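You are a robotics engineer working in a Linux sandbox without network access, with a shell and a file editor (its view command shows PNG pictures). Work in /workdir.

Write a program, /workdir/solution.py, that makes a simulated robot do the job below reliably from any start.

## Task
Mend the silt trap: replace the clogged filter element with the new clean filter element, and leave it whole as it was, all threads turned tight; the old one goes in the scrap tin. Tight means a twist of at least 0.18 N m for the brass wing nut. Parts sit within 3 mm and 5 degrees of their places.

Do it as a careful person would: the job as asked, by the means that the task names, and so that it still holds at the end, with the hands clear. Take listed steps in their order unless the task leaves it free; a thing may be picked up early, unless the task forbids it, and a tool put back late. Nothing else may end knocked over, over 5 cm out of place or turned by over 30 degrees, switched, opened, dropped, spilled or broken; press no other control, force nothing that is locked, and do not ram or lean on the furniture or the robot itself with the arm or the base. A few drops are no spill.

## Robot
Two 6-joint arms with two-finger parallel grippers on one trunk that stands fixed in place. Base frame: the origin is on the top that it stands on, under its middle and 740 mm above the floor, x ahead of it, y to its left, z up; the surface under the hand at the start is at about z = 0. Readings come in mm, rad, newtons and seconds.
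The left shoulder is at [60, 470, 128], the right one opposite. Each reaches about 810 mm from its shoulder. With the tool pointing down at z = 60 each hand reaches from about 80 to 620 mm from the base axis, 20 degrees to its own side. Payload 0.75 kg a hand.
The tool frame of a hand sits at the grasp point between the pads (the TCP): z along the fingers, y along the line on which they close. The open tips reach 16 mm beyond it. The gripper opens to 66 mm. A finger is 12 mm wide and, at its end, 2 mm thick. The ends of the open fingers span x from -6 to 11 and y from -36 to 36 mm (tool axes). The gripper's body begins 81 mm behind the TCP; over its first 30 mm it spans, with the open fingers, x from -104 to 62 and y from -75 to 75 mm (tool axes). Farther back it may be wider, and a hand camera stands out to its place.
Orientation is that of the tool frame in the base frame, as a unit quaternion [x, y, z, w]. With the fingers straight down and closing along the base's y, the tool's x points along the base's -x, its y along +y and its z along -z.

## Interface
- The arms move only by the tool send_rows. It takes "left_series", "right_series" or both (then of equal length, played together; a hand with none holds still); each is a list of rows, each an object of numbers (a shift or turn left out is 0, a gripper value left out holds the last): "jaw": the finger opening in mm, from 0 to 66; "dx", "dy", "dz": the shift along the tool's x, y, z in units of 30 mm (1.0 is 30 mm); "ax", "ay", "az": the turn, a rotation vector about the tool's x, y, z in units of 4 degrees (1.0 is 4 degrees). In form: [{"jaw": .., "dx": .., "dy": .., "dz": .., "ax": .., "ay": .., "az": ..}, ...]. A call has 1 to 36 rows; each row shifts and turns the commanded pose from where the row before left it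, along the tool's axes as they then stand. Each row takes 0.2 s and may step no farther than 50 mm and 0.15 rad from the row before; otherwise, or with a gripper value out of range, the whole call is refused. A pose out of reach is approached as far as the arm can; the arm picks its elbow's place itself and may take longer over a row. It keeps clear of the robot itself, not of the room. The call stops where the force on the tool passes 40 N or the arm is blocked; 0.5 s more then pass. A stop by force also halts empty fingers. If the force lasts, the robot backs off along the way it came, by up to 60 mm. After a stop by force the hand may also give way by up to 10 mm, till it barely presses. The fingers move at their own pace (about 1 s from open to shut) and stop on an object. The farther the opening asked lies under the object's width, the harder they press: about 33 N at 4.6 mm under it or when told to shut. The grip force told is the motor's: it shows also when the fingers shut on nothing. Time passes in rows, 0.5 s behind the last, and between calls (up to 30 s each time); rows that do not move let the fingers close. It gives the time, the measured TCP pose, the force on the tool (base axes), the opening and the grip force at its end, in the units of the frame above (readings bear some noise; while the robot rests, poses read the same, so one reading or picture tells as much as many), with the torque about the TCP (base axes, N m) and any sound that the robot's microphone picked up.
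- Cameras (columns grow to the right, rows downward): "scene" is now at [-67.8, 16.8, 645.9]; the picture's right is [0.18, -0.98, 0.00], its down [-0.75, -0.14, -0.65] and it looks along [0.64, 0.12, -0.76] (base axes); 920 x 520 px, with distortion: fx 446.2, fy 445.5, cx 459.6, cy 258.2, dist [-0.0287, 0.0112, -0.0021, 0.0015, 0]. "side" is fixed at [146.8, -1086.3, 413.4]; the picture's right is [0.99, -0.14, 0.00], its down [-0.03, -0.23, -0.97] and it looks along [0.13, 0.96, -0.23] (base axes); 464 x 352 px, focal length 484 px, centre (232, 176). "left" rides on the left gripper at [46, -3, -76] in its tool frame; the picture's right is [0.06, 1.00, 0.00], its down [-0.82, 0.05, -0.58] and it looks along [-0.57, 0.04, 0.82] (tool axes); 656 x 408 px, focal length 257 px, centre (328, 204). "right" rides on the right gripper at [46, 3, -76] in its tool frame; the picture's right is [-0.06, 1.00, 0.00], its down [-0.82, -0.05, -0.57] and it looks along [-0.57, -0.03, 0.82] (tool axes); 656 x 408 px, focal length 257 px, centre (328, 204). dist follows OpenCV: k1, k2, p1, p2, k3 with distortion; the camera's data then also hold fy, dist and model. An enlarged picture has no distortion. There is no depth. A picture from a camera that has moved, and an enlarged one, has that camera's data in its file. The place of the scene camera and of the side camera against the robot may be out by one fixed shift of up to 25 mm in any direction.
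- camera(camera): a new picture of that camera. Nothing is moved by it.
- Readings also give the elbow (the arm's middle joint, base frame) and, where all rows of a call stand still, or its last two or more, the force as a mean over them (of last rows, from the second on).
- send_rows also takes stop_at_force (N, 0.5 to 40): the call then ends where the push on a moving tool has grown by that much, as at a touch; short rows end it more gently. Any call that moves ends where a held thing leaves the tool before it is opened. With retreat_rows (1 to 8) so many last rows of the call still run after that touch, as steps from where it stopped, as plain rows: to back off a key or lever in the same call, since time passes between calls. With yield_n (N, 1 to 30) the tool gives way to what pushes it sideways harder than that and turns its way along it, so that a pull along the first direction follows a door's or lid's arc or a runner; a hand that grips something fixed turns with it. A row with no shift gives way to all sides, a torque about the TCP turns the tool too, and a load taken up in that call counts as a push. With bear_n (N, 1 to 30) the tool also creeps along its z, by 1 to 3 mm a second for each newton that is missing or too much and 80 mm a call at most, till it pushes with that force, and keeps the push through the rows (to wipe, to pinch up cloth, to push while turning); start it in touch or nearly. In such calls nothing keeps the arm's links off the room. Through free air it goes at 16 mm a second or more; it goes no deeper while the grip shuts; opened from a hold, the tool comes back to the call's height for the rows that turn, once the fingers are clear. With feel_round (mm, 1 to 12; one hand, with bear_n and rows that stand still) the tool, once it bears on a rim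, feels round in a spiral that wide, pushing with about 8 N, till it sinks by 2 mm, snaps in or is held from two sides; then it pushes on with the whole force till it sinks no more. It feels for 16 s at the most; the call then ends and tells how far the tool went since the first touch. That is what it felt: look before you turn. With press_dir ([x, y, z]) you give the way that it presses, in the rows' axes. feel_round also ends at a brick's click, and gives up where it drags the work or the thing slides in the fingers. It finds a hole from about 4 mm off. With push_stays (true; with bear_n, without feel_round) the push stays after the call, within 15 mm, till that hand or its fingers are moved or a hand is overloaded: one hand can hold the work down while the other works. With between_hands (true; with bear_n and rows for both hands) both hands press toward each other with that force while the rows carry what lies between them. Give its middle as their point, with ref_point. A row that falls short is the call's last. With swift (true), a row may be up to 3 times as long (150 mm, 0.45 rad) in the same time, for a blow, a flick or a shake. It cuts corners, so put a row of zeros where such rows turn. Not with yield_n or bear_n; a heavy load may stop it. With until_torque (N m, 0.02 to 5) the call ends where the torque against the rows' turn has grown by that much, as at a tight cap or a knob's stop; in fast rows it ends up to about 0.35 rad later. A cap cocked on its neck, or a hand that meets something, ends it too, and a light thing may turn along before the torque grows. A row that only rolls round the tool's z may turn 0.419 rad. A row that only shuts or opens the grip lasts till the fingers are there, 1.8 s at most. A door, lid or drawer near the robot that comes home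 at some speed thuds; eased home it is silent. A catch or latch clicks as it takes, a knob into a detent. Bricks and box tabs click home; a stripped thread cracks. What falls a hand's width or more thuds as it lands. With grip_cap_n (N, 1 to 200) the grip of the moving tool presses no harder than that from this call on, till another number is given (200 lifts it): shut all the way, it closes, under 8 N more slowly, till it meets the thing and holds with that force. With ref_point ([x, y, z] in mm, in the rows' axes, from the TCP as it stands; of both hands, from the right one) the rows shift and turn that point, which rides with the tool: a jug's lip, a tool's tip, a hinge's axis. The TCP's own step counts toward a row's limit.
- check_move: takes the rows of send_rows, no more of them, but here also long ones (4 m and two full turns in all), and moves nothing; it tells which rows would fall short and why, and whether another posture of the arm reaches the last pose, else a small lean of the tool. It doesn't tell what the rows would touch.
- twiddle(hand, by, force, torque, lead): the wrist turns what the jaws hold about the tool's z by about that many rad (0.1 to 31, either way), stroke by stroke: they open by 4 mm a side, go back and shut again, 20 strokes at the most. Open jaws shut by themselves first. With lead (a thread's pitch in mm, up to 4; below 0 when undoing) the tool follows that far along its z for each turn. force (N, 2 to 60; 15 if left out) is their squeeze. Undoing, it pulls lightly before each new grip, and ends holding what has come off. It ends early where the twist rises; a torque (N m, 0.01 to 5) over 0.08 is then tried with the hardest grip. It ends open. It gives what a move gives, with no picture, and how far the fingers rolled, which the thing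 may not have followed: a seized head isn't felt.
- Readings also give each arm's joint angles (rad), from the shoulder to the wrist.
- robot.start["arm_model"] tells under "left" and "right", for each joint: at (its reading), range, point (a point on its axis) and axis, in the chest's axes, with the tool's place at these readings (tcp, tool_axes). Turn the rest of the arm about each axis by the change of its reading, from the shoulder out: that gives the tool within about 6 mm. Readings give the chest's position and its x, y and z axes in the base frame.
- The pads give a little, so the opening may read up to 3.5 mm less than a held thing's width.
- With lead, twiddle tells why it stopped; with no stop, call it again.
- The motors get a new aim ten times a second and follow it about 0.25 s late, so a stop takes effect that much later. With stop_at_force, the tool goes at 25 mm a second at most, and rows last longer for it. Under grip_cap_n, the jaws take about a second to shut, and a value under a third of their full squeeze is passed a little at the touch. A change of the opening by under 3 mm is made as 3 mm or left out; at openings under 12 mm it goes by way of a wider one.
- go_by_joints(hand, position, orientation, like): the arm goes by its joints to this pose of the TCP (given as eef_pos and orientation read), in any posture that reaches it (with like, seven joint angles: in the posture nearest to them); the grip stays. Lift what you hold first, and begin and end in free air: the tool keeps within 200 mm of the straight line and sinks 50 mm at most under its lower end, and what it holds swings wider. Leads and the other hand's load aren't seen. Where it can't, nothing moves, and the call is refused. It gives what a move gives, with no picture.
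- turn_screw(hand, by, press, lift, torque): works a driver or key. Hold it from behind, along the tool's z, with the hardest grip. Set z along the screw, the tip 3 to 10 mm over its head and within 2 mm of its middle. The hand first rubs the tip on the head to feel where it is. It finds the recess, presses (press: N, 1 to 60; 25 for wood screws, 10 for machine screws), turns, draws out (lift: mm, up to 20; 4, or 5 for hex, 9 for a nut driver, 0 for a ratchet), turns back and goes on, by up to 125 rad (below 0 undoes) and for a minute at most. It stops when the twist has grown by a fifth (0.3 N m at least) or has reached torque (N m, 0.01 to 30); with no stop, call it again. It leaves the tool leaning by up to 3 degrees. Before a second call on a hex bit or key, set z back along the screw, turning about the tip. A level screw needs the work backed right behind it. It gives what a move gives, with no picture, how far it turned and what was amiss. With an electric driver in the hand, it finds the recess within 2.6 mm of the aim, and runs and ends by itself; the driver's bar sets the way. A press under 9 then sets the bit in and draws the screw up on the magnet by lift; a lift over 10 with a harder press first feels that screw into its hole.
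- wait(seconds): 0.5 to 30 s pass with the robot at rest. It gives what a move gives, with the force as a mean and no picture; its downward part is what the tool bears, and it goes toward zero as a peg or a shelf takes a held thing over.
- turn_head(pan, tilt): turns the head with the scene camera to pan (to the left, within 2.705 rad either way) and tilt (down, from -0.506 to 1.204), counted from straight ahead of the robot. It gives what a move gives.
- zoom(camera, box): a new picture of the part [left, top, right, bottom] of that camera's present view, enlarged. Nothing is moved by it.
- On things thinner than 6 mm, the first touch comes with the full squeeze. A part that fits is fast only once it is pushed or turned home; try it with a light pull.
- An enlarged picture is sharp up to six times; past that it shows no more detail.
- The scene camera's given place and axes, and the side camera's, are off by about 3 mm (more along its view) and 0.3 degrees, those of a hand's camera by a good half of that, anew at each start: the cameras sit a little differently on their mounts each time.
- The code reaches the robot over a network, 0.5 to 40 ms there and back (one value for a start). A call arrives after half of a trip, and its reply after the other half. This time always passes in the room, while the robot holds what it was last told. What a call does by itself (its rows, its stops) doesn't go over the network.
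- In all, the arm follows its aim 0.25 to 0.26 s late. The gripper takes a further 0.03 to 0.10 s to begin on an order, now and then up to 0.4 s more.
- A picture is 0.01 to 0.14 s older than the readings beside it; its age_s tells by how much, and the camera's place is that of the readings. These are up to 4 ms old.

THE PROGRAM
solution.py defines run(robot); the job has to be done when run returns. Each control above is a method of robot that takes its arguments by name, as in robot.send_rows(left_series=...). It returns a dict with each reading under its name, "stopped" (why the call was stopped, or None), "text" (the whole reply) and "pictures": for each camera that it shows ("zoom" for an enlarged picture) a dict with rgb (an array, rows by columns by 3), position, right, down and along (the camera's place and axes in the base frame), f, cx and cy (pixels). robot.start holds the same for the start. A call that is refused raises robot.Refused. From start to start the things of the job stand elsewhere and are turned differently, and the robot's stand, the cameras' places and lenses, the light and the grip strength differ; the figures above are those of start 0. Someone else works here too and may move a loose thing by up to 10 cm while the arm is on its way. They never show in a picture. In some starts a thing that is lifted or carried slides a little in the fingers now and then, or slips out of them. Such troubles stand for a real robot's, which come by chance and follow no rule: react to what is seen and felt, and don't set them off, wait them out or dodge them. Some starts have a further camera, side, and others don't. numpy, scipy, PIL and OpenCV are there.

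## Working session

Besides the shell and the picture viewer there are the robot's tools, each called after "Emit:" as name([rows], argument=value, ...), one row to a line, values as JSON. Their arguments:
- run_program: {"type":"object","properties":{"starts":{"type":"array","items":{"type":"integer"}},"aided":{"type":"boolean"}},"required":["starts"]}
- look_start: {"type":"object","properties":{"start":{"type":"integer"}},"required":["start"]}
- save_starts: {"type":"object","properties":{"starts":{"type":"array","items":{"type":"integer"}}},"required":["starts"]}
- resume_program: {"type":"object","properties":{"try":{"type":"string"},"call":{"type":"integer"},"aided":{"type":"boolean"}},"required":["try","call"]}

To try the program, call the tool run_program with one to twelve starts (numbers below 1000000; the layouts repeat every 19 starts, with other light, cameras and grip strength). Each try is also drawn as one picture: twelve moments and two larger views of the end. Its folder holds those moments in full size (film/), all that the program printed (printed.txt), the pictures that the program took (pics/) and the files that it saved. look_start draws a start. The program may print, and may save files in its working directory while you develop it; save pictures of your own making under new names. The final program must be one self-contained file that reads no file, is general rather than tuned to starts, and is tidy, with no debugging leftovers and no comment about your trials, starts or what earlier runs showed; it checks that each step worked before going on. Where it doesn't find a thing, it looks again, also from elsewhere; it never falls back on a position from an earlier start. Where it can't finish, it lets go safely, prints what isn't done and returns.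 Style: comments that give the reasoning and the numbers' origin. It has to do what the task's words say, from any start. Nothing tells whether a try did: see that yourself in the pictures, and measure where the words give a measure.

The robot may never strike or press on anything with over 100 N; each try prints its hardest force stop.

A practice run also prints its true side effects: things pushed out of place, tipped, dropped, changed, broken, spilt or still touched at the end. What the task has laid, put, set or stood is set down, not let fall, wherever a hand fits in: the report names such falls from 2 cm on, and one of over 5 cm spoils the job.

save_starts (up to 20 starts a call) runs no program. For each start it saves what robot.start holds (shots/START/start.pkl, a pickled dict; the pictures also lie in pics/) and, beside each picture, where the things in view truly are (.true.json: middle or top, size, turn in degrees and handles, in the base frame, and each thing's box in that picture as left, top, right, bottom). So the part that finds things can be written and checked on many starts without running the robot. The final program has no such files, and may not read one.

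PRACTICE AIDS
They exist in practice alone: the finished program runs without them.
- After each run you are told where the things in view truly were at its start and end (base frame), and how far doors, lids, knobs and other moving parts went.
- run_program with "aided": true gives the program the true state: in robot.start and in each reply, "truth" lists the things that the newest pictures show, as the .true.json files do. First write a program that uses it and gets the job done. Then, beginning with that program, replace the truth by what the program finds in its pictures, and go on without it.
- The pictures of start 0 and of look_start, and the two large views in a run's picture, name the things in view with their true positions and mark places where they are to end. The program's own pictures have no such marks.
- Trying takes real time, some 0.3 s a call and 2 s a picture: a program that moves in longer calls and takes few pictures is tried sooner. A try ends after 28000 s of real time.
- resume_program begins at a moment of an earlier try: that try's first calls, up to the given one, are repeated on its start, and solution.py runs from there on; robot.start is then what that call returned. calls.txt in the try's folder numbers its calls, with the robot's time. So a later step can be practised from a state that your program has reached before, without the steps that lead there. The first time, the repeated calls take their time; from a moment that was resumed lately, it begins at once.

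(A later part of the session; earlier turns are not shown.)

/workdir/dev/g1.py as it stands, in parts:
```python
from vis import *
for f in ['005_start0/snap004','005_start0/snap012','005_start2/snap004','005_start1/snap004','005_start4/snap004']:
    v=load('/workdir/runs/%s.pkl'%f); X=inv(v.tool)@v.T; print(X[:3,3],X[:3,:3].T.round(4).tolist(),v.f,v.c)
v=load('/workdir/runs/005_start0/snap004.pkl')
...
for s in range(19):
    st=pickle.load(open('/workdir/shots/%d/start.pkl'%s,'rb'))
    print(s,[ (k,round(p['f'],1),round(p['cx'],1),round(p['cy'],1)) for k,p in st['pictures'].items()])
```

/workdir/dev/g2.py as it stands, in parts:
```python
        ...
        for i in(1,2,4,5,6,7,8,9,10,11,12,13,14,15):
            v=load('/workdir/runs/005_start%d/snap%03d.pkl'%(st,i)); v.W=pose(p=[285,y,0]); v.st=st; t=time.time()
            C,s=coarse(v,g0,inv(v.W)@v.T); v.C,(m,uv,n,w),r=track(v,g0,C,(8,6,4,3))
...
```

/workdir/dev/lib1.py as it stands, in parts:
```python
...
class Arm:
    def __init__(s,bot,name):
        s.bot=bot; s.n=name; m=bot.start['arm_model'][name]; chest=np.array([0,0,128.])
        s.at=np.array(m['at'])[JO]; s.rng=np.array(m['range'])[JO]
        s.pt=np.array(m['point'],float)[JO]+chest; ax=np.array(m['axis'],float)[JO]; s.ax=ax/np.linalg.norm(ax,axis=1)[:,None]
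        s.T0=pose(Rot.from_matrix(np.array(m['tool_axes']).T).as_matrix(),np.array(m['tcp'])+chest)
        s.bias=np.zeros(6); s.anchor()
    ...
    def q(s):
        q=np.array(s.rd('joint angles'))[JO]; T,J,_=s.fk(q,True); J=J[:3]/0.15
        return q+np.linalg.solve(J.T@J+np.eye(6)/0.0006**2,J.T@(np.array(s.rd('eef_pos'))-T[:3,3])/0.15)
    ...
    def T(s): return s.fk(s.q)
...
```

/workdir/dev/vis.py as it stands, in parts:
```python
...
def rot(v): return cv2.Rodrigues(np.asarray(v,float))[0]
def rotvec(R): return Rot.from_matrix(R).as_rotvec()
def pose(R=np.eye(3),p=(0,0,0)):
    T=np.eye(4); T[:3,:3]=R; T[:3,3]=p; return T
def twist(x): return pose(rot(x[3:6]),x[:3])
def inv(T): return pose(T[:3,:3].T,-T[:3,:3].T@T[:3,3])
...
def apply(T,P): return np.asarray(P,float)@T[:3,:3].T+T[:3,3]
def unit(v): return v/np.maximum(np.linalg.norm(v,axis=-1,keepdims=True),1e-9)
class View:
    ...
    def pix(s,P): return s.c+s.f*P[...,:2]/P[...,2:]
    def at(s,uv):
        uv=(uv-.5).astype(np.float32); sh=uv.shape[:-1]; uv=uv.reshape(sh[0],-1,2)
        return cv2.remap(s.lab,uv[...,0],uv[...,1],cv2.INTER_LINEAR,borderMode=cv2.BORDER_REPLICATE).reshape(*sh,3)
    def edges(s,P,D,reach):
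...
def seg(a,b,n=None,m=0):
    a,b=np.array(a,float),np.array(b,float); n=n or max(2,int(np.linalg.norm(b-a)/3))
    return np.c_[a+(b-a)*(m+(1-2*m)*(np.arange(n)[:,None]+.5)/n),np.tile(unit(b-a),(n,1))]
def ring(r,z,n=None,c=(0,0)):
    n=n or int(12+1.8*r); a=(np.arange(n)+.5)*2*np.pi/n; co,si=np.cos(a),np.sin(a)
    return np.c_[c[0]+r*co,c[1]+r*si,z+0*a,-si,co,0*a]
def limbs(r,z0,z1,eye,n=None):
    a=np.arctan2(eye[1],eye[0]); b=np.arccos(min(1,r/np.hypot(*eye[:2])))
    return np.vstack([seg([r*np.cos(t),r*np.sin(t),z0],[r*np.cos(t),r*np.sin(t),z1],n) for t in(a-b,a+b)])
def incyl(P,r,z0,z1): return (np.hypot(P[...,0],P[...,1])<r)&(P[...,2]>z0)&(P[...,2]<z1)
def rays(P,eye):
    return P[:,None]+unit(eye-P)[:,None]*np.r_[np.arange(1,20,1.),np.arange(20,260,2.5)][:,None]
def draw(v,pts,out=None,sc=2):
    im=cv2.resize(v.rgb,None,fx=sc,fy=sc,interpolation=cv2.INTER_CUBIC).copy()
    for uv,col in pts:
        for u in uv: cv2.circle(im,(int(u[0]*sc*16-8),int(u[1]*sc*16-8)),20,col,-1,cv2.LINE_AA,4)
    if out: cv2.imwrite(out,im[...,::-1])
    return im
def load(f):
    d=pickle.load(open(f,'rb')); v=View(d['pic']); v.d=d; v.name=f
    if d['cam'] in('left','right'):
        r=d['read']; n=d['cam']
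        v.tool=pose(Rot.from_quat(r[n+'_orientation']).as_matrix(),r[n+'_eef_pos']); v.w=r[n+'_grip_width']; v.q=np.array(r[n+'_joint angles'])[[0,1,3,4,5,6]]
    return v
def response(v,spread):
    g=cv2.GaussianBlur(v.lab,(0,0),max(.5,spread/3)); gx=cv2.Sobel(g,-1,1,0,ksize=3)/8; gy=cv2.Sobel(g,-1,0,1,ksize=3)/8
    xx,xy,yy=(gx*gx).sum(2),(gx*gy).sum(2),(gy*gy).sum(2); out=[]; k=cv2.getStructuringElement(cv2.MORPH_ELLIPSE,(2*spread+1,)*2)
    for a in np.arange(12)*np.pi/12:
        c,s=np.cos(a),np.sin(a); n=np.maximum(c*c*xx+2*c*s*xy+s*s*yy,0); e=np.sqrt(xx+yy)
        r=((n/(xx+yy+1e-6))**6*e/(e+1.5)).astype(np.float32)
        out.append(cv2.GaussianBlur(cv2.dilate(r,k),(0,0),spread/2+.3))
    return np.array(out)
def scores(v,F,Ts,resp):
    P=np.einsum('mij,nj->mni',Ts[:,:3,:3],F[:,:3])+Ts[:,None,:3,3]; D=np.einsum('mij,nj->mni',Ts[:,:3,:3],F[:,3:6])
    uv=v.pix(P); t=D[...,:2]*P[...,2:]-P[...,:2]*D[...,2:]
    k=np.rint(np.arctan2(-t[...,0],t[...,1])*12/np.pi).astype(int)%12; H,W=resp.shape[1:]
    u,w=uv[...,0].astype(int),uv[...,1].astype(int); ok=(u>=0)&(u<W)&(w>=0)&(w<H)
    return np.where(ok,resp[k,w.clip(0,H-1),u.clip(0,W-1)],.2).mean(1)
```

View /workdir/pics/a.png

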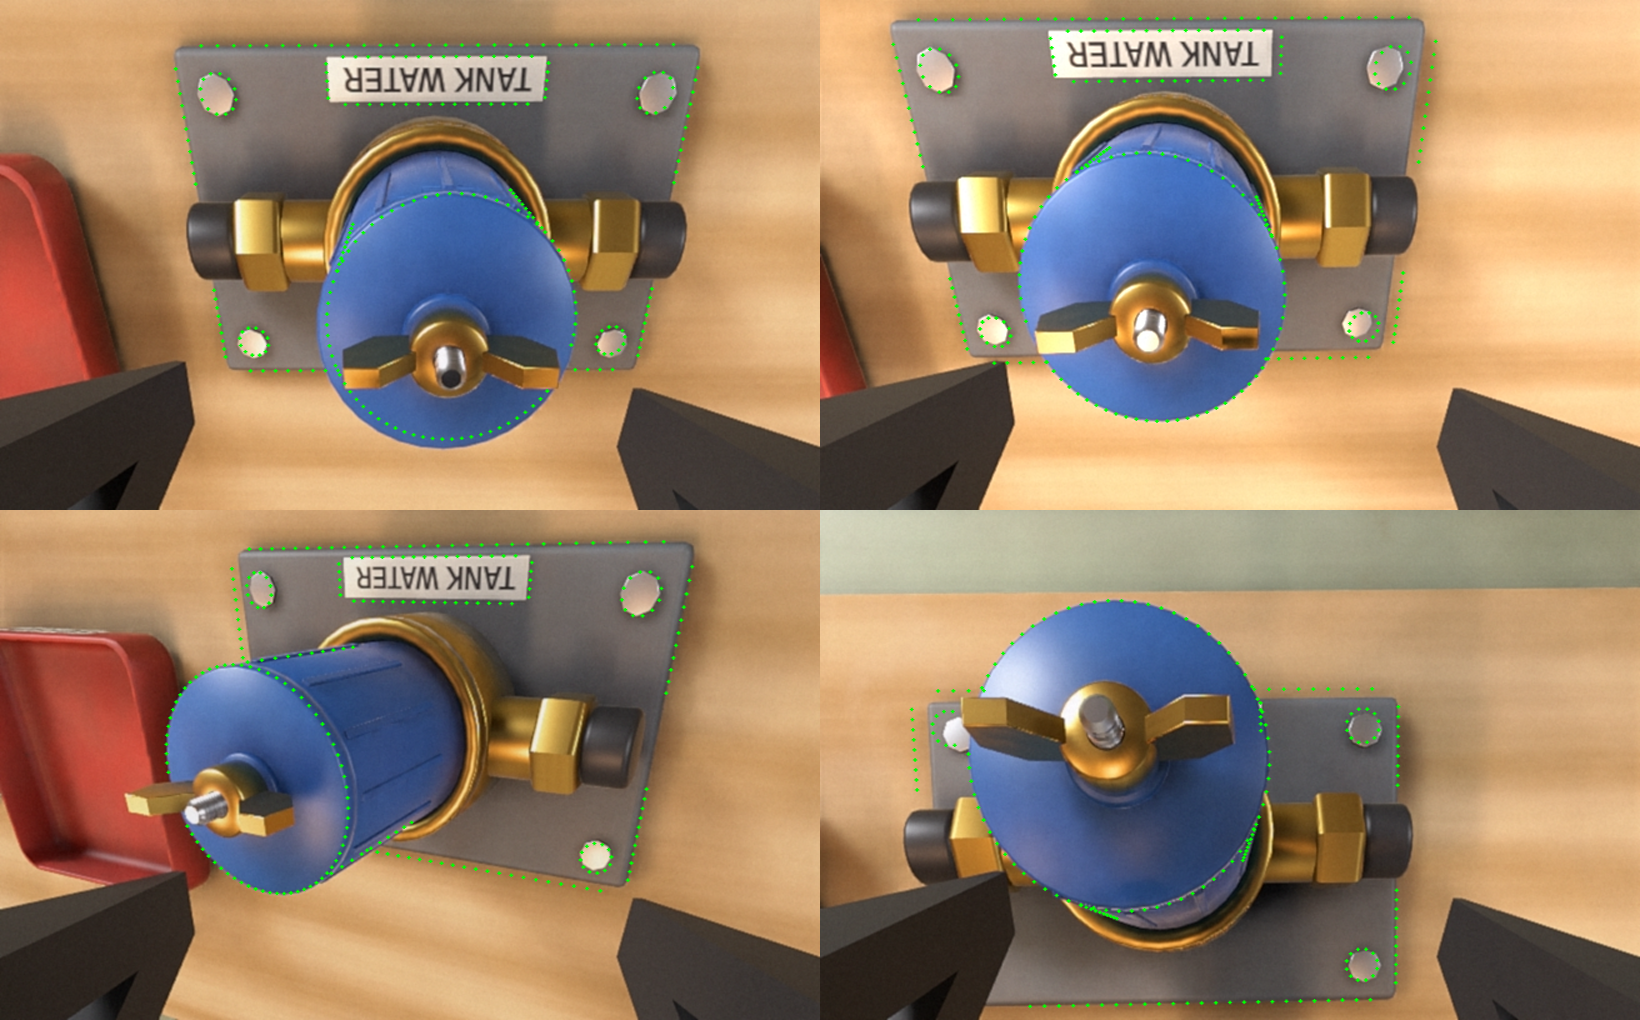

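```bash
cd /workdir/dev && cat > ba.py <<'EOF'
from vis import *
def bundle(V,g,free,feats,visible,reaches,prior={},verbose=True):
    """V: views with .O (object->camera). feats(g,eye) in object frame."""
    g=dict(g)
    for reach in reaches:
        data=[]
        for v in V:
            eye=inv(v.O)[:3,3]; m=visible(v,g); F=feats(g,eye)[m]; uv,n,w=v.edges(apply(v.O,F[:,:3]),F[:,3:6]@v.O[:3,:3].T,reach*getattr(v,'k',1)); data.append((m,uv,n,w,eye))
        for it in range(4):
            H=np.zeros((len(free),)*2); b=np.zeros(len(free)); keep=[]; good=[]
            for v,(m,uv,n,w,eye) in zip(V,data):
                res=lambda x,gg:((v.pix(apply(v.O@twist(x),feats(gg,eye)[m][:,:3]))-uv)*n).sum(1)
                r=res(np.zeros(6),g); ww=w/np.sqrt(1+(r/(reach*getattr(v,'k',1)/5))**2)
                Jx=np.array([(res(np.eye(6)[i]*1e-4,g)-r)/1e-4 for i in range(6)]).T*ww[:,None]
                Jg=np.array([(res(np.zeros(6),dict(g,**{k:g[k]+1e-3}))-r)/1e-3 for k in free]).reshape(len(free),len(r)).T*ww[:,None]
                A=np.linalg.inv(Jx.T@Jx+np.diag(getattr(v,'damp',[1e-3]*3+[1e-1]*3))); S=Jg.T@Jx@A
                H+=Jg.T@Jg-S@Jx.T@Jg; b+=Jg.T@(r*ww)-S@Jx.T@(r*ww); keep.append((A,Jx,Jg,r*ww)); good.append(((abs(r)<getattr(v,'k',1))&(w>.3)).mean()); v.good=good[-1]; v.info=Jx.T@Jx
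            for k,(mu,sg) in prior.items():
                i=free.index(k); H[i,i]+=1/sg**2; b[i]+=(g[k]-mu)/sg**2
            d=-np.linalg.solve(H+.3*np.eye(len(free)),b) if free else np.zeros(0)
            for k,x in zip(free,d): g[k]+=x
            for v,(A,Jx,Jg,r) in zip(V,keep): v.O=v.O@twist(-A@Jx.T@(r+Jg@d))
        if verbose: print(reach,'good %.2f'%np.mean(good),{k:round(float(g[k]),2) for k in free})
    return g
EOF
cat > g4.py <<'EOF'
from ba import *
g0=dict(px=54.5,py=84.5,pz=14,lx0=-52,lx1=-39,ly=35,lz=15.2,bx=42,by=72,br=5.6,bz=17,tr=29,tz=127,wr=28.5,rr=1.9,rz=151,wy=22,wx=2.2,wz=151,wy0=14.5)
def feats(g,eye):
    F=[]
    c=[(-g['px'],-g['py']),(-g['px'],g['py']),(g['px'],g['py']),(g['px'],-g['py'])]
    for i in range(4): F.append(seg([*c[i],g['pz']],[*c[(i+1)%4],g['pz']],30,.04))
    c=[(g['lx0'],-g['ly']),(g['lx0'],g['ly']),(g['lx1'],g['ly']),(g['lx1'],-g['ly'])]
    for i in range(4): F.append(seg([*c[i],g['lz']],[*c[(i+1)%4],g['lz']],[16,5][i%2],.05))
    for a in(-1,1):
        for b in(-1,1): F.append(ring(g['br'],g['bz'],12,(a*g['bx'],b*g['by'])))
    F.append(ring(g['tr'],g['tz'],72)); F.append(limbs(g['wr'],62,120,eye,10))
    return np.vstack(F)
def visible(v,g):
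    C=inv(v.O); eye=C[:3,3]; P=feats(g,eye)[:,:3]; tool=C@inv(v.T)@v.tool
    Q=rays(P,eye)
    h=incyl(Q,35,17,57)|incyl(Q,28.2,57,g['tz']-.5)|((abs(Q[...,0])<14)&(abs(Q[...,1])<86)&(Q[...,2]>19)&(Q[...,2]<46))|((abs(Q[...,0])<3)&(abs(Q[...,1])<23)&(Q[...,2]>131)&(Q[...,2]<151))|incyl(Q,9,128,143)
    Q=apply(inv(tool),Q); d=14-Q[...,2]
    h|=(d>-3)&(d<90)&(abs(Q[...,0])<7+.45*d)&(abs(Q[...,1])>31)&(abs(Q[...,1])<38+.5*d)
    return ~h.any(1)
if __name__=='__main__':
    V=[]
    for name,W,C,good in pickle.load(open('V.pkl','rb')):
        v=load(name); v.W=W; v.O=inv(C); V.append(v)
    g=bundle(V,g0,[],feats,visible,(14,10,8))
    free=['px','py','pz','lx0','lx1','ly','lz','bx','by','br','bz','tr','wr']
    g=bundle(V,g,free,feats,visible,(8,6,4,3,3,2,2),prior=dict(by=(72,.01)))
    print([round(v.good,2) for v in V])
    pickle.dump((g,[(v.name,v.W,v.O,v.good,v.info) for v in V]),open('V2.pkl','wb'))
    ims=[]
    for k in (2,3,10,12):
        v=V[k]; F=feats(g,inv(v.O)[:3,3])[visible(v,g)]
        ims.append(draw(v,[(v.pix(apply(v.O,F[:,:3])),(0,255,0))],sc=1.25))
    cv2.imwrite('/workdir/pics/a.png',np.vstack([np.hstack(ims[:2]),np.hstack(ims[2:])])[...,::-1])
EOF
time python3 g4.py
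```

```text
14 good 0.62 {}
10 good 0.68 {}
8 good 0.70 {}
8 good 0.88 {'px': 55.11, 'py': 85.17, 'pz': 12.99, 'lx0': -52.12, 'lx1': -39.9, 'ly': 35.09, 'lz': 17.16, 'bx': 41.96, 'by': 72.0, 'br': 5.56, 'bz': 18.19, 'tr': 28.97, 'wr': 29.23}
6 good 0.89 {'px': 55.12, 'py': 85.17, 'pz': 13.0, 'lx0': -52.12, 'lx1': -39.91, 'ly': 35.1, 'lz': 17.18, 'bx': 41.95, 'by': 72.0, 'br': 5.57, 'bz': 18.21, 'tr': 28.94, 'wr': 29.3}
4 good 0.89 {'px': 55.12, 'py': 85.17, 'pz': 13.07, 'lx0': -52.13, 'lx1': -39.91, 'ly': 35.1, 'lz': 17.25, 'bx': 41.95, 'by': 72.0, 'br': 5.56, 'bz': 18.29, 'tr': 28.92, 'wr': 29.31}
3 good 0.89 {'px': 55.12, 'py': 85.17, 'pz': 13.14, 'lx0': -52.13, 'lx1': -39.91, 'ly': 35.1, 'lz': 17.33, 'bx': 41.96, 'by': 72.0, 'br': 5.56, 'bz': 18.39, 'tr': 28.92, 'wr': 29.31}
3 good 0.89 {'px': 55.12, 'py': 85.17, 'pz': 13.15, 'lx0': -52.13, 'lx1': -39.92, 'ly': 35.1, 'lz': 17.34, 'bx': 41.96, 'by': 72.0, 'br': 5.56, 'bz': 18.4, 'tr': 28.91, 'wr': 29.33}
2 good 0.90 {'px': 55.12, 'py': 85.17, 'pz': 13.16, 'lx0': -52.14, 'lx1': -39.92, 'ly': 35.1, 'lz': 17.38, 'bx': 41.96, 'by': 72.0, 'br': 5.55, 'bz': 18.44, 'tr': 28.9, 'wr': 29.33}
2 good 0.90 {'px': 55.12, 'py': 85.17, 'pz': 13.17, 'lx0': -52.14, 'lx1': -39.92, 'ly': 35.1, 'lz': 17.39, 'bx': 41.96, 'by': 72.0, 'br': 5.55, 'bz': 18.46, 'tr': 28.9, 'wr': 29.33}
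[np.float64(0.92), np.float64(0.9), np.float64(0.92), np.float64(0.93), np.float64(0.87), np.float64(0.82), np.float64(0.88), np.float64(0.92), np.float64(0.84), np.float64(0.86), np.float64(0.87), np.float64(0.87), np.float64(0.94), np.float64(0.93), np.float64(0.94), np.float64(0.92), np.float64(0.95), np.float64(0.89), np.float64(0.94), np.float64(0.83), np.float64(0.9), np.float64(0.94), np.float64(0.83), np.float64(0.84), np.float64(0.9), np.float64(0.86), np.float64(0.92), np.float64(0.93), np.float64(0.95), np.float64(0.85), np.float64(0.95), np.float64(0.82), np.float64(0.95), np.float64(0.92), np.float64(0.9), np.float64(0.78), np.float64(0.84), np.float64(0.87), np.float64(0.89), np.float64(0.87), np.float64(0.92), np.float64(0.9), np.float64(0.95), np.float64(0.94), np.float64(0.95), np.float64(0.92), np.float64(0.97), np.float64(0.96), np.float64(0.94), np.float64(0.82), np.float64(0.87), np.float64(0.94), np.float64(0.92), np.float64(0.86), np.float64(0.92), np.float64(0.92), np.float64(0.94), np.float64(0.84), np.float64(0.95), np.float64(0.87), np.float64(0.84), np.float64(0.88), np.float64(0.92), np.float64(0.81), np.float64(0.87), np.float64(0.82), np.float64(0.85), np.float64(0.85), np.float64(0.86), np.float64(0.91), np.float64(0.95), np.float64(0.91), np.float64(0.95), np.float64(0.94), np.float64(0.94), np.float64(0.82), np.float64(0.91), np.float64(0.96), np.float64(0.92), np.float64(0.92), np.float64(0.87), np.float64(0.84), np.float64(0.92), np.float64(0.89)]
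real	0m26.620s
user	0m26.376s
sys	0m0.449s
```

View /workdir/pics/a.png

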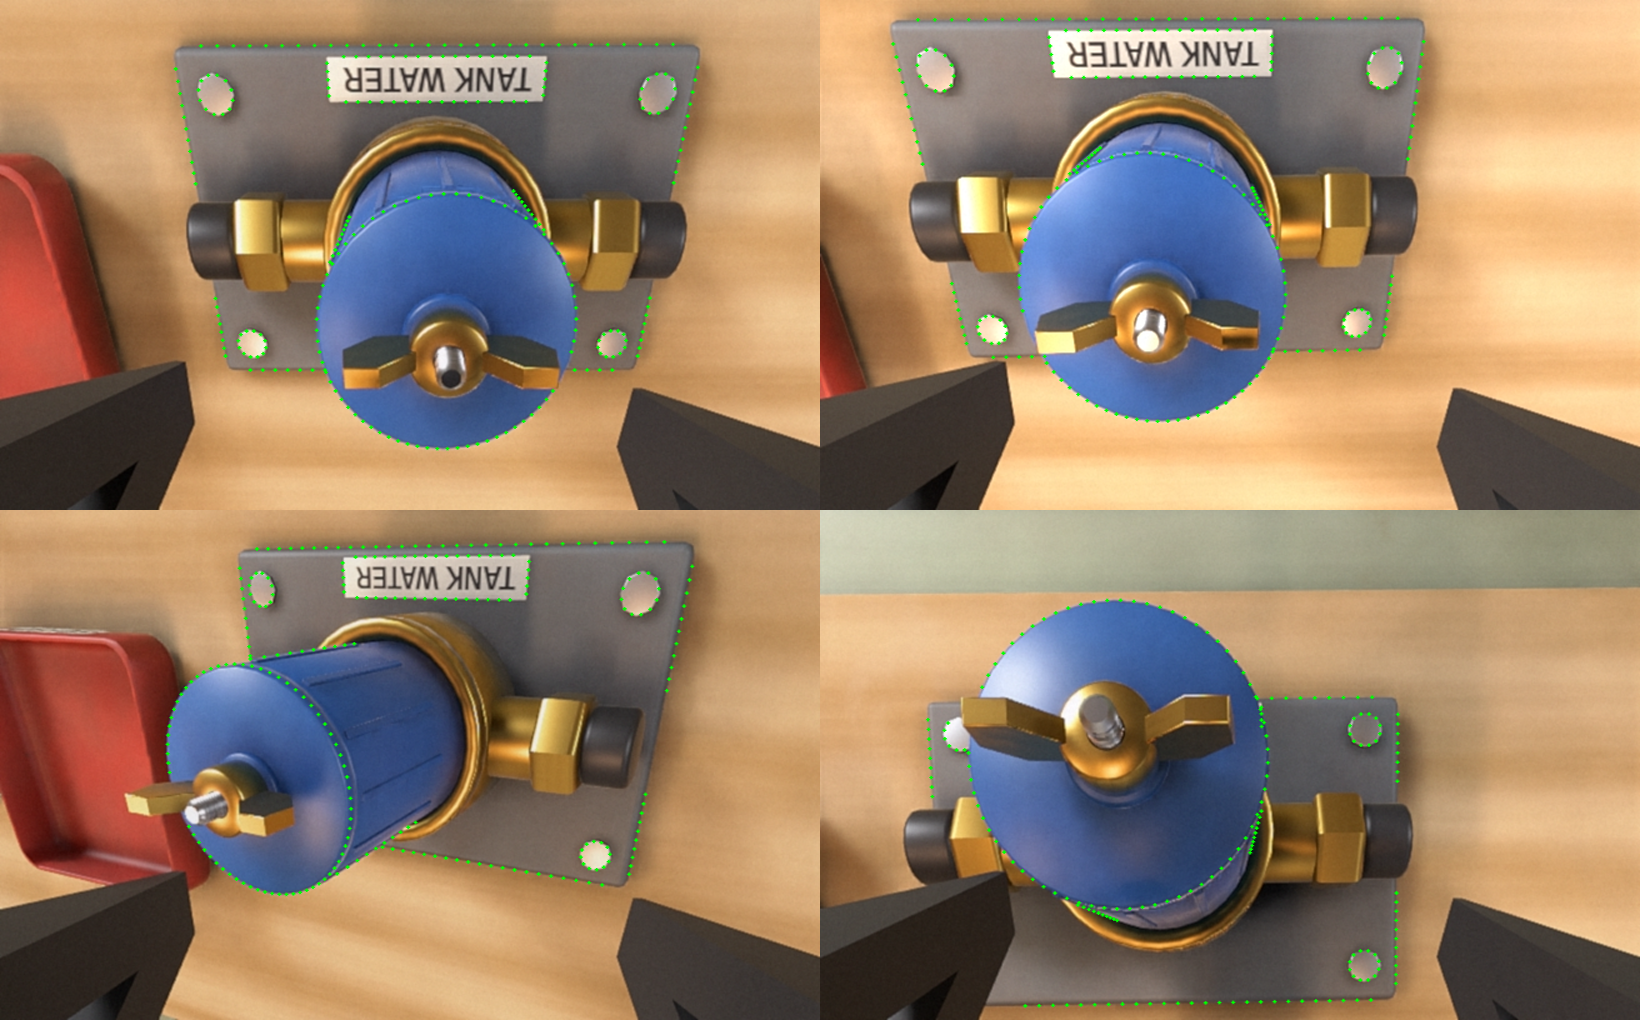

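```bash
cd /workdir/dev && cat > k1.py <<'EOF'
from vis import *
src=open('lib1.py').read(); exec(src[src.index('MODEL='):])
JO=[0,1,3,4,5,6]
class K:
    def __init__(s,m):
        chest=np.array([0,0,128.]); s.at=np.array(m['at'])[JO]; s.pt=np.array(m['point'],float)[JO]+chest; s.ax=unit(np.array(m['axis'],float)[JO])
        s.T0=pose(Rot.from_matrix(np.array(m['tool_axes']).T).as_matrix(),np.array(m['tcp'])+chest)
    def fk(s,q,full=False):
        T=np.eye(4); A=np.zeros((6,3)); O=np.zeros((6,3))
        for j in range(6):
            A[j]=T[:3,:3]@s.ax[j]; O[j]=apply(T,s.pt[j]); R=rot(s.ax[j]*(q[j]-s.at[j])); T=T@pose(R,s.pt[j]-R@s.pt[j])
        T=T@s.T0
        return (T,A,O) if full else T
    def grav(s,q):
        T,A,O=s.fk(q,True); pts=[(O[1]+O[2])/2,(O[2]+O[4])/2,(O[4]+T[:3,3])/2]; ms=[.9,.7,1.1]; first=[1,2,4]
        return np.array([sum(m*np.cross(A[j],p-O[j])[2]*-9.8e-3 for p,m,f in zip(pts,ms,first) if j<=f+(f==2)) for j in range(6)])
if __name__=='__main__':
  g,V=pickle.load(open('V2.pkl','rb'))
  for st in(0,1,2,4,8,15):
    D=[]
    for name,W,O,good,info in V:
        if '_start%d/'%st in name:
            v=load(name); v.C=W@inv(O); D.append(v)
    n=D[0].d['cam']; k=K(pickle.load(open('/workdir/shots/%d/start.pkl'%st,'rb'))['arm_model'][n])
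    X=pose(Rot.from_matrix([(inv(v.tool)@v.T)[:3,:3] for v in D]).mean().as_matrix(),np.mean([(inv(v.tool)@v.T)[:3,3] for v in D],0))
    for v in D:
        G=v.T@inv(X); e=lambda q:np.r_[(k.fk(q)-G)[:3,3],200*rotvec(k.fk(q)[:3,:3]@G[:3,:3].T)]
        v.qq=least_squares(e,v.q).x
    def res(x,raw=False,sag=True):
        out=[]
        for v in D:
            C=k.fk(v.qq+x[:6]+(x[12:18]*k.grav(v.qq) if sag else 0))@X@twist(x[6:12]); P=v.tool[:3,3]+[0,0,-60]
            E=C@inv(v.C); out.append(np.r_[apply(E,P)-P,np.degrees(rotvec(E[:3,:3]))])
        out=np.array(out)
        return out if raw else np.r_[(out/[.2,.2,.3,.1,.1,.1]).ravel(),x[:6]/.04,x[6:9]/2,x[9:12]/.004,x[12:18]/.003]
    for sag in(False,True):
        r=least_squares(lambda x:res(x,False,sag),np.zeros(18)); o=res(r.x,True,sag)
        print(st,n,'dq',np.degrees(r.x[:6]),'cam',r.x[6:9],np.degrees(r.x[9:12]),'sag',r.x[12:]*1000,'rms',o.std(0))
    if st in(0,2): print(o); print(k.grav(D[0].qq))
    print('   qq-q',np.degrees(np.mean([v.qq-v.q for v in D],0)),np.degrees(np.std([v.qq-v.q for v in D],0)))
EOF
python3 k1.py
```

```text
0 left dq [-0.06 -0.11 -0.23 -0.29  0.58 -3.77] cam [-1.04 -1.57  4.86] [0.44 0.14 0.16] sag [0. 0. 0. 0. 0. 0.] rms [0.58 0.19 0.34 0.15 0.27 0.05]
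0 left dq [-0.06  0.3  -0.89 -0.28  0.8  -3.77] cam [-0.87 -1.92  5.29] [0.42 0.11 0.14] sag [-0.   -0.64  1.6   2.25  5.12  0.  ] rms [0.57 0.17 0.19 0.12 0.23 0.08]
[[ 0.54  0.17  0.32  0.04  0.16  0.05]
 [ 0.35  0.16 -0.12  0.02  0.11  0.05]
 [ 0.5  -0.27  0.29  0.04  0.12  0.03]
 [ 0.7  -0.01 -0.03  0.02  0.16  0.05]
 [-0.24 -0.03  0.17  0.06 -0.12  0.06]
 [ 0.52  0.33  0.1  -0.14  0.21  0.06]
 [-0.12 -0.17 -0.17  0.14 -0.01  0.03]
 [-0.02  0.07 -0.2   0.13 -0.05  0.03]
 [-1.27 -0.25 -0.37  0.16 -0.59  0.13]
 [-1.17  0.09 -0.11 -0.03 -0.51  0.09]
 [ 0.19 -0.01 -0.2  -0.17 -0.03 -0.14]
 [ 0.04  0.11  0.05 -0.13  0.   -0.07]
 [-0.04 -0.12  0.1  -0.15  0.08 -0.07]
 [-0.18  0.15 -0.01 -0.22  0.13 -0.1 ]]
[ 0.    8.7   4.17 -0.01  0.01  0.  ]
   qq-q [ 0.   -0.02  0.04 -0.01 -0.01 -0.01] [0.04 0.04 0.1  0.03 0.06 0.04]
1 left dq [-0.56 -0.15  0.26  1.06  0.4  -5.53] cam [0.39 2.31 2.84] [0.15 0.21 0.21] sag [0. 0. 0. 0. 0. 0.] rms [0.65 0.57 0.34 0.15 0.27 0.02]
1 left dq [-0.54 -0.04 -1.05  1.05  0.57 -5.51] cam [0.65 2.11 3.13] [0.16 0.18 0.19] sag [ 0.    0.    4.42 -0.17  1.49  0.  ] rms [0.63 0.56 0.23 0.16 0.26 0.04]
   qq-q [-0.02 -0.02 -0.02  0.01  0.01  0.01] [0.05 0.07 0.08 0.04 0.06 0.05]
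2 right dq [-0.15  0.34 -0.84 -1.84  2.66 -1.18] cam [1.31 0.23 1.06] [ 0.65 -0.27 -0.22] sag [0. 0. 0. 0. 0. 0.] rms [0.67 0.5  0.64 0.19 0.3  0.09]
2 right dq [-0.13  1.   -1.95 -1.82  2.93 -1.17] cam [0.57 0.08 0.93] [ 0.55 -0.19 -0.15] sag [-0.   -0.88  2.96 -3.88  7.66  0.  ] rms [0.56 0.45 0.34 0.24 0.26 0.12]
[[ 0.45  0.08 -0.29  0.01  0.08 -0.11]
 [ 0.24 -0.39  0.05 -0.02  0.04 -0.11]
 [ 0.63  0.07 -0.09 -0.01  0.08 -0.06]
 [ 0.26 -0.37 -0.06 -0.02  0.01 -0.08]
 [-0.12  0.68 -0.48 -0.26 -0.08 -0.05]
 [-0.37  0.21 -0.25 -0.23 -0.17 -0.08]
 [ 0.21 -0.23 -0.26  0.23  0.08 -0.08]
 [ 0.16 -0.61  0.05  0.25  0.12 -0.1 ]
 [-1.15  0.81 -0.56 -0.2  -0.69 -0.12]
 [-1.27  0.04 -0.11  0.02 -0.6  -0.13]
 [ 0.38 -0.18  0.4  -0.02 -0.12  0.23]
 [-0.05 -0.14  0.68 -0.24  0.04  0.23]
 [ 0.34  0.3   0.49  0.53  0.19  0.06]
 [-0.48 -0.92 -0.04  0.48  0.17  0.02]]
[ 0.    7.9   4.25 -0.02  0.02  0.  ]
   qq-q [-0.03 -0.02  0.04 -0.01 -0.04 -0.02] [0.03 0.07 0.12 0.03 0.07 0.04]
4 right dq [-0.8  -0.18  0.21  0.85  0.55  1.67] cam [ 1.36  0.62 -1.23] [ 0.35 -0.28 -0.19] sag [0. 0. 0. 0. 0. 0.] rms [0.47 0.34 0.44 0.13 0.23 0.02]
4 right dq [-0.78  0.28 -0.25  0.84  0.72  1.69] cam [ 1.03  0.56 -1.1 ] [ 0.33 -0.22 -0.15] sag [-0.   -0.78  1.06  0.28  3.78  0.  ] rms [0.45 0.35 0.21 0.15 0.2  0.04]
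   qq-q [-0.   -0.02  0.05  0.01  0.01 -0.  ] [0.03 0.05 0.13 0.03 0.07 0.05]
8 right dq [ 0.88 -0.57  0.73 -0.93 -2.33  1.2 ] cam [-0.25  0.13  1.78] [0.04 0.11 0.09] sag [0. 0. 0. 0. 0. 0.] rms [0.6  0.41 0.5  0.11 0.32 0.06]
8 right dq [ 0.87 -1.38 -0.28 -0.9  -2.26  1.21] cam [ 0.12 -0.58  3.12] [0.1  0.03 0.03] sag [-0.    1.33  4.09  7.27  2.72  0.  ] rms [0.61 0.41 0.26 0.13 0.27 0.09]
   qq-q [ 0.02  0.01 -0.03 -0.01  0.02  0.01] [0.04 0.05 0.05 0.05 0.06 0.05]
15 left dq [ 0.15  0.32 -0.07 -0.83  0.49 -2.5 ] cam [ 1.   -0.57 -0.89] [0.01 0.13 0.11] sag [0. 0. 0. 0. 0. 0.] rms [0.25 0.17 0.45 0.08 0.1  0.04]
15 left dq [ 0.18  0.57 -1.16 -0.86  0.58 -2.48] cam [ 1.28 -0.41 -1.07] [0.01 0.07 0.07] sag [-0.   -0.3   3.92 -2.03 -3.32  0.  ] rms [0.23 0.16 0.22 0.09 0.1  0.05]
   qq-q [-0.    0.01  0.03  0.02 -0.01 -0.01] [0.04 0.06 0.13 0.04 0.05 0.04]
```

```bash
cd /workdir/dev && cat > f1.py <<'EOF'
from ba import *
g0=dict(xa=5,xb=-4,zt=14,th=2,ka=.38,kb=.38,ky=.33,dy=0)
def mk(w):
    def feats(g,eye):
        F=[]
        for s in(-1,1):
            y=s*(w()/2+g['dy']); A=np.array([g['xa'],y,g['zt']]); B=np.array([g['xb'],y,g['zt']]); A2=A+[0,s*g['th'],0]
            F+=[seg(A,B,10,.08),seg(A2,A2+14*np.array([g['ka'],s*g['ky'],-1]),16,.04),seg(B,B+14*np.array([-g['kb'],0,-1]),12,.04),seg(A,A2,3,.2)]
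        return np.vstack(F)
    return feats
V=[]
def add(v):
    v.O=inv(v.T)@v.tool; v.O0=v.O.copy(); v.damp=[.02]*3+[1e8]*3; v.k=max(1,v.f/400); V.append(v)
for st in range(19):
    S=pickle.load(open('/workdir/shots/%d/start.pkl'%st,'rb'))
    for n in('left','right'):
        v=View(S['pictures'][n]); v.tool=pose(Rot.from_quat(S[n+'_orientation']).as_matrix(),S[n+'_eef_pos']); v.w=S[n+'_grip_width']; v.name='%d%s'%(st,n); add(v)
for f in ['005_start0/snap004','005_start1/snap004','005_start2/snap004','005_start4/snap004','005_start8/snap004','005_start15/snap004','010_start0/snap013','010_start0/snap009','016_start0/snap001','011_start0/snap021','011_start0/snap013']:
    add(load('/workdir/runs/%s.pkl'%f))
cur=[66.]
class VV(list):
    def __iter__(s):
        for v in list.__iter__(s): cur[0]=v.w; yield v
V=VV(V); feats=mk(lambda:cur[0]); vis=lambda v,g:np.ones(82,bool)
for v in V:
    resp=response(v,2); F=feats(g0,None); sh=np.array([[a,b,c] for a in np.arange(-6,6.1,.5) for b in np.arange(-6,6.1,.5) for c in np.arange(-7,7.1,1)])
    Ts=np.repeat(v.O[None],len(sh),0); Ts[:,:3,3]+=sh; s=scores(v,F,Ts,resp); v.O=Ts[s.argmax()]; v.s=s.max()
g=bundle(V,g0,['xb','th','ka','kb','ky','dy'],feats,vis,(5,4,3,2,2))
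d=np.array([(inv(v.O0)@v.O)[:3,3] for v in V])
for v,x in zip(V,d): print(v.name[-26:],x,round(v.s,2),round(v.good,2),v.w)
print(np.mean(d[:38],0),np.std(d[:38],0))
ims=[draw(v,[(v.pix(apply(v.O,feats(g,None)[:,:3])),(0,255,0))],sc=1.1) for k,v in enumerate(V) if k in(0,39,44,46)]
cv2.imwrite('/workdir/pics/a.png',np.vstack([np.hstack(ims[:2]),np.hstack(ims[2:])])[...,::-1])
EOF
time python3 f1.py
```

```text
5 good 0.95 {'xb': -5.11, 'th': -0.3, 'ka': 0.19, 'kb': 0.1, 'ky': 0.8, 'dy': 1.21}
4 good 0.97 {'xb': -5.39, 'th': 2.3, 'ka': 0.18, 'kb': 0.17, 'ky': 0.45, 'dy': 1.74}
3 good 0.97 {'xb': -5.41, 'th': 1.77, 'ka': 0.18, 'kb': 0.17, 'ky': 0.51, 'dy': 1.67}
2 good 0.97 {'xb': -5.47, 'th': 1.69, 'ka': 0.18, 'kb': 0.17, 'ky': 0.53, 'dy': 1.79}
2 good 0.97 {'xb': -5.51, 'th': 1.69, 'ka': 0.18, 'kb': 0.17, 'ky': 0.53, 'dy': 1.94}
0left [1.14 0.42 3.81] 0.79 1.0 65.9
0right [2.08 0.19 8.54] 0.75 1.0 65.9
1left [ 3.37 -1.24  6.79] 0.76 1.0 66.0
1right [ 1.58 -2.17  7.21] 0.75 1.0 66.0
2left [3.04 0.55 4.21] 0.75 1.0 65.9
2right [-0.83  0.27  7.26] 0.8 1.0 65.9
3left [1.57 2.38 6.88] 0.76 1.0 65.9
3right [1.38 1.73 5.68] 0.75 0.99 65.9
4left [-0.17 -0.87  9.49] 0.77 1.0 65.9
4right [-0.28 -0.55  9.06] 0.82 1.0 65.9
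5left [ 1.37 -0.2   4.  ] 0.8 1.0 65.9
5right [ 2.56 -0.54  5.38] 0.75 1.0 65.9
6left [3.12 0.18 7.16] 0.76 1.0 65.9
6right [2.15 2.93 6.35] 0.72 1.0 65.9
7left [ 2.54 -2.22  9.13] 0.75 1.0 65.9
7right [ 0.72 -0.14  9.27] 0.78 1.0 65.9
8left [0.35 1.26 8.77] 0.76 1.0 66.0
8right [2.5  0.01 6.64] 0.74 1.0 66.0
9left [ 4.53 -0.8   5.22] 0.76 1.0 66.0
9right [ 2.36 -1.9   5.98] 0.74 1.0 66.0
10left [-0.98 -0.67  7.63] 0.79 1.0 66.1
10right [ 1.39 -0.04  5.63] 0.75 1.0 66.1
11left [ 4.3  -0.84  3.99] 0.75 1.0 66.0
11right [-2.06  1.98  9.35] 0.78 1.0 66.0
12left [3.53 1.47 6.97] 0.76 1.0 65.9
12right [ 2.97 -0.77  5.98] 0.72 1.0 65.9
13left [2.33 0.35 7.36] 0.78 1.0 66.1
13right [-0.55 -1.22  9.85] 0.72 1.0 66.1
14left [-1.61  0.76 11.54] 0.75 0.96 66.1
14right [ 0.51 -0.12  5.89] 0.79 1.0 66.1
15left [-0.38 -1.29  7.88] 0.79 1.0 66.0
15right [ 0.64 -1.02  4.89] 0.79 1.0 66.0
16left [-1.65 -0.52  9.99] 0.82 1.0 66.0
16right [ 0.29 -0.69  8.48] 0.73 0.96 66.0
17left [ 3.56 -1.63  4.18] 0.76 1.0 65.9
17right [1.27 1.55 6.58] 0.74 1.0 65.9
18left [ 1.53 -0.4   6.26] 0.77 1.0 66.0
18right [ 3.58 -0.66  4.31] 0.71 1.0 66.0
uns/005_start0/snap004.pkl [0.91 0.09 4.24] 0.65 1.0 65.9
uns/005_start1/snap004.pkl [ 3.12 -0.97  6.96] 0.61 1.0 66.0
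uns/005_start2/snap004.pkl [-1.04  0.52  7.7 ] 0.67 1.0 65.9
uns/005_start4/snap004.pkl [ 0.06 -0.46  9.29] 0.66 1.0 65.9
uns/005_start8/snap004.pkl [ 2.37 -0.14  7.36] 0.6 1.0 66.0
ns/005_start15/snap004.pkl [-0.2  -1.29  8.2 ] 0.67 1.0 66.0
uns/010_start0/snap013.pkl [0.73 0.29 5.1 ] 0.67 1.0 59.7
uns/010_start0/snap009.pkl [-0.39  0.38  7.44] 0.46 0.78 42.7
uns/016_start0/snap001.pkl [-6.86 -0.92 22.56] 0.51 0.62 26.7
uns/011_start0/snap021.pkl [0.64 0.32 5.05] 0.67 1.0 60.2
uns/011_start0/snap013.pkl [0.78 0.51 8.71] 0.67 0.3 35.1
[ 1.41 -0.12  6.94] [1.69 1.2  1.93]
real	0m17.632s
user	0m17.126s
sys	0m0.625s
```

View /workdir/pics/a.png

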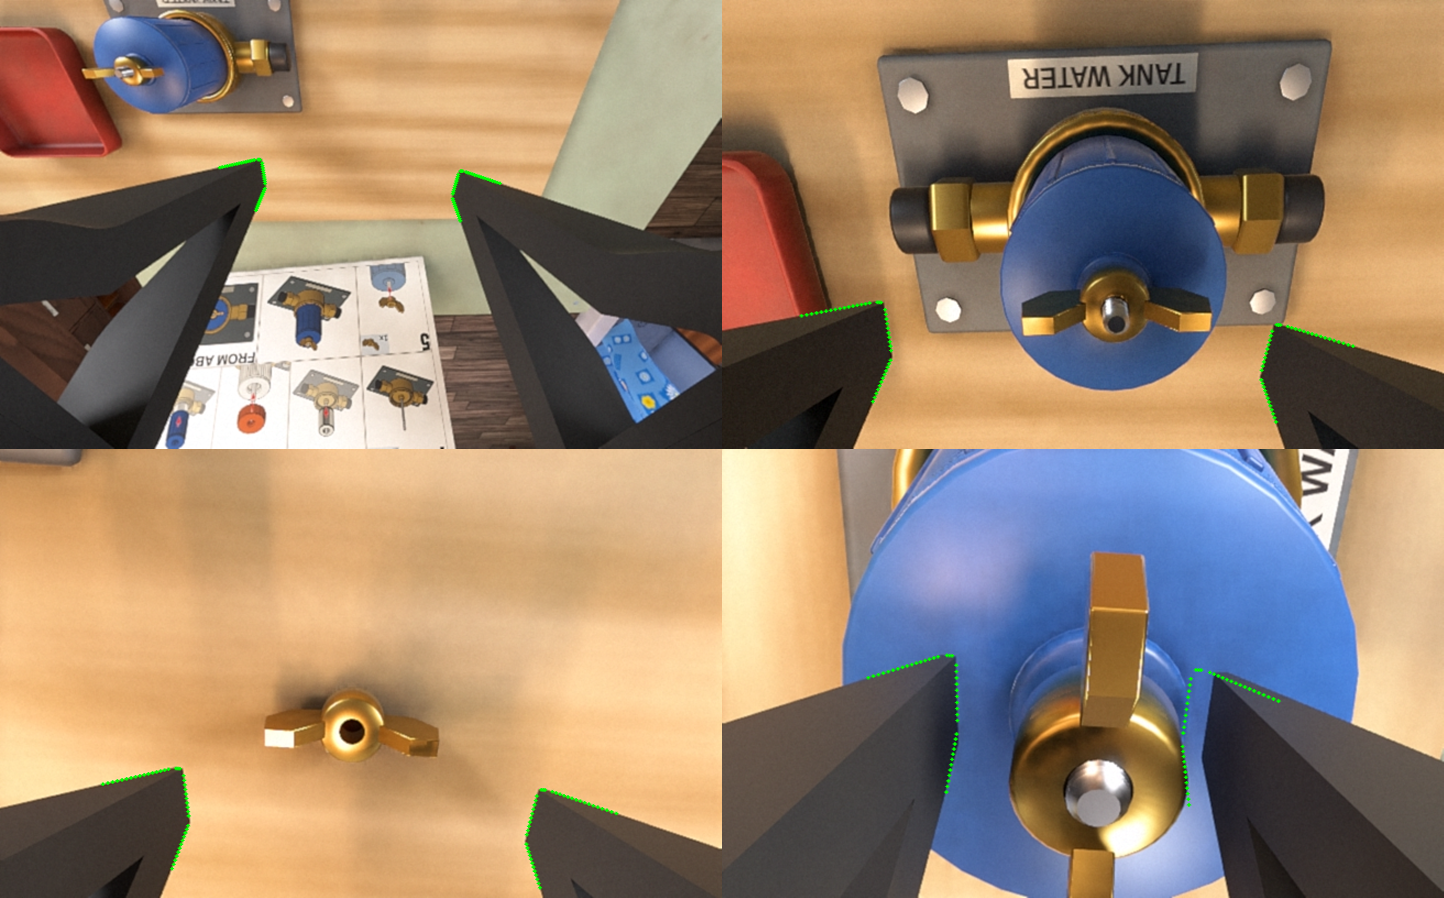

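```bash
cd /workdir/dev && sed -i "s/g0=dict(xa=5,xb=-4,zt=14,th=2,ka=.38,kb=.38,ky=.33,dy=0)/g0=dict(xa=5,xb=-5,zt=14,th=1.6,ka=.18,kb=.17,ky=.53,dy=0)/; s/,'dy'\],feats/],feats/" f1.py && python3 f1.py | tail -18
```

```text
16left [ 0.75 -0.65  4.47] 0.89 1.0 66.0
16right [ 2.57 -0.48  3.  ] 0.8 0.96 66.0
17left [ 5.68 -1.69 -1.02] 0.87 1.0 65.9
17right [3.51 1.64 1.21] 0.84 1.0 65.9
18left [ 3.75 -0.53  0.97] 0.87 1.0 66.0
18right [ 5.71 -0.45 -0.9 ] 0.84 1.0 66.0
uns/005_start0/snap004.pkl [ 3.16 -0.06 -0.96] 0.83 1.0 65.9
uns/005_start1/snap004.pkl [ 5.24 -1.07  1.6 ] 0.83 1.0 66.0
uns/005_start2/snap004.pkl [1.31 0.65 2.25] 0.85 1.0 65.9
uns/005_start4/snap004.pkl [ 2.4  -0.3   3.76] 0.86 0.99 65.9
uns/005_start8/snap004.pkl [4.55 0.04 1.96] 0.81 1.0 66.0
ns/005_start15/snap004.pkl [ 2.12 -1.36  2.79] 0.84 1.0 66.0
uns/010_start0/snap013.pkl [ 3.23  0.11 -0.7 ] 0.87 1.0 59.7
uns/010_start0/snap009.pkl [ 3.18  0.1  -0.81] 0.7 0.77 42.7
uns/016_start0/snap001.pkl [ 2.97 -0.18 -0.61] 0.79 0.84 26.7
uns/011_start0/snap021.pkl [ 3.13  0.13 -0.72] 0.85 1.0 60.2
uns/011_start0/snap013.pkl [ 4.26  0.07 -3.45] 0.68 0.66 35.1
[ 3.64 -0.11  1.56] [1.59 1.16 1.83]
```

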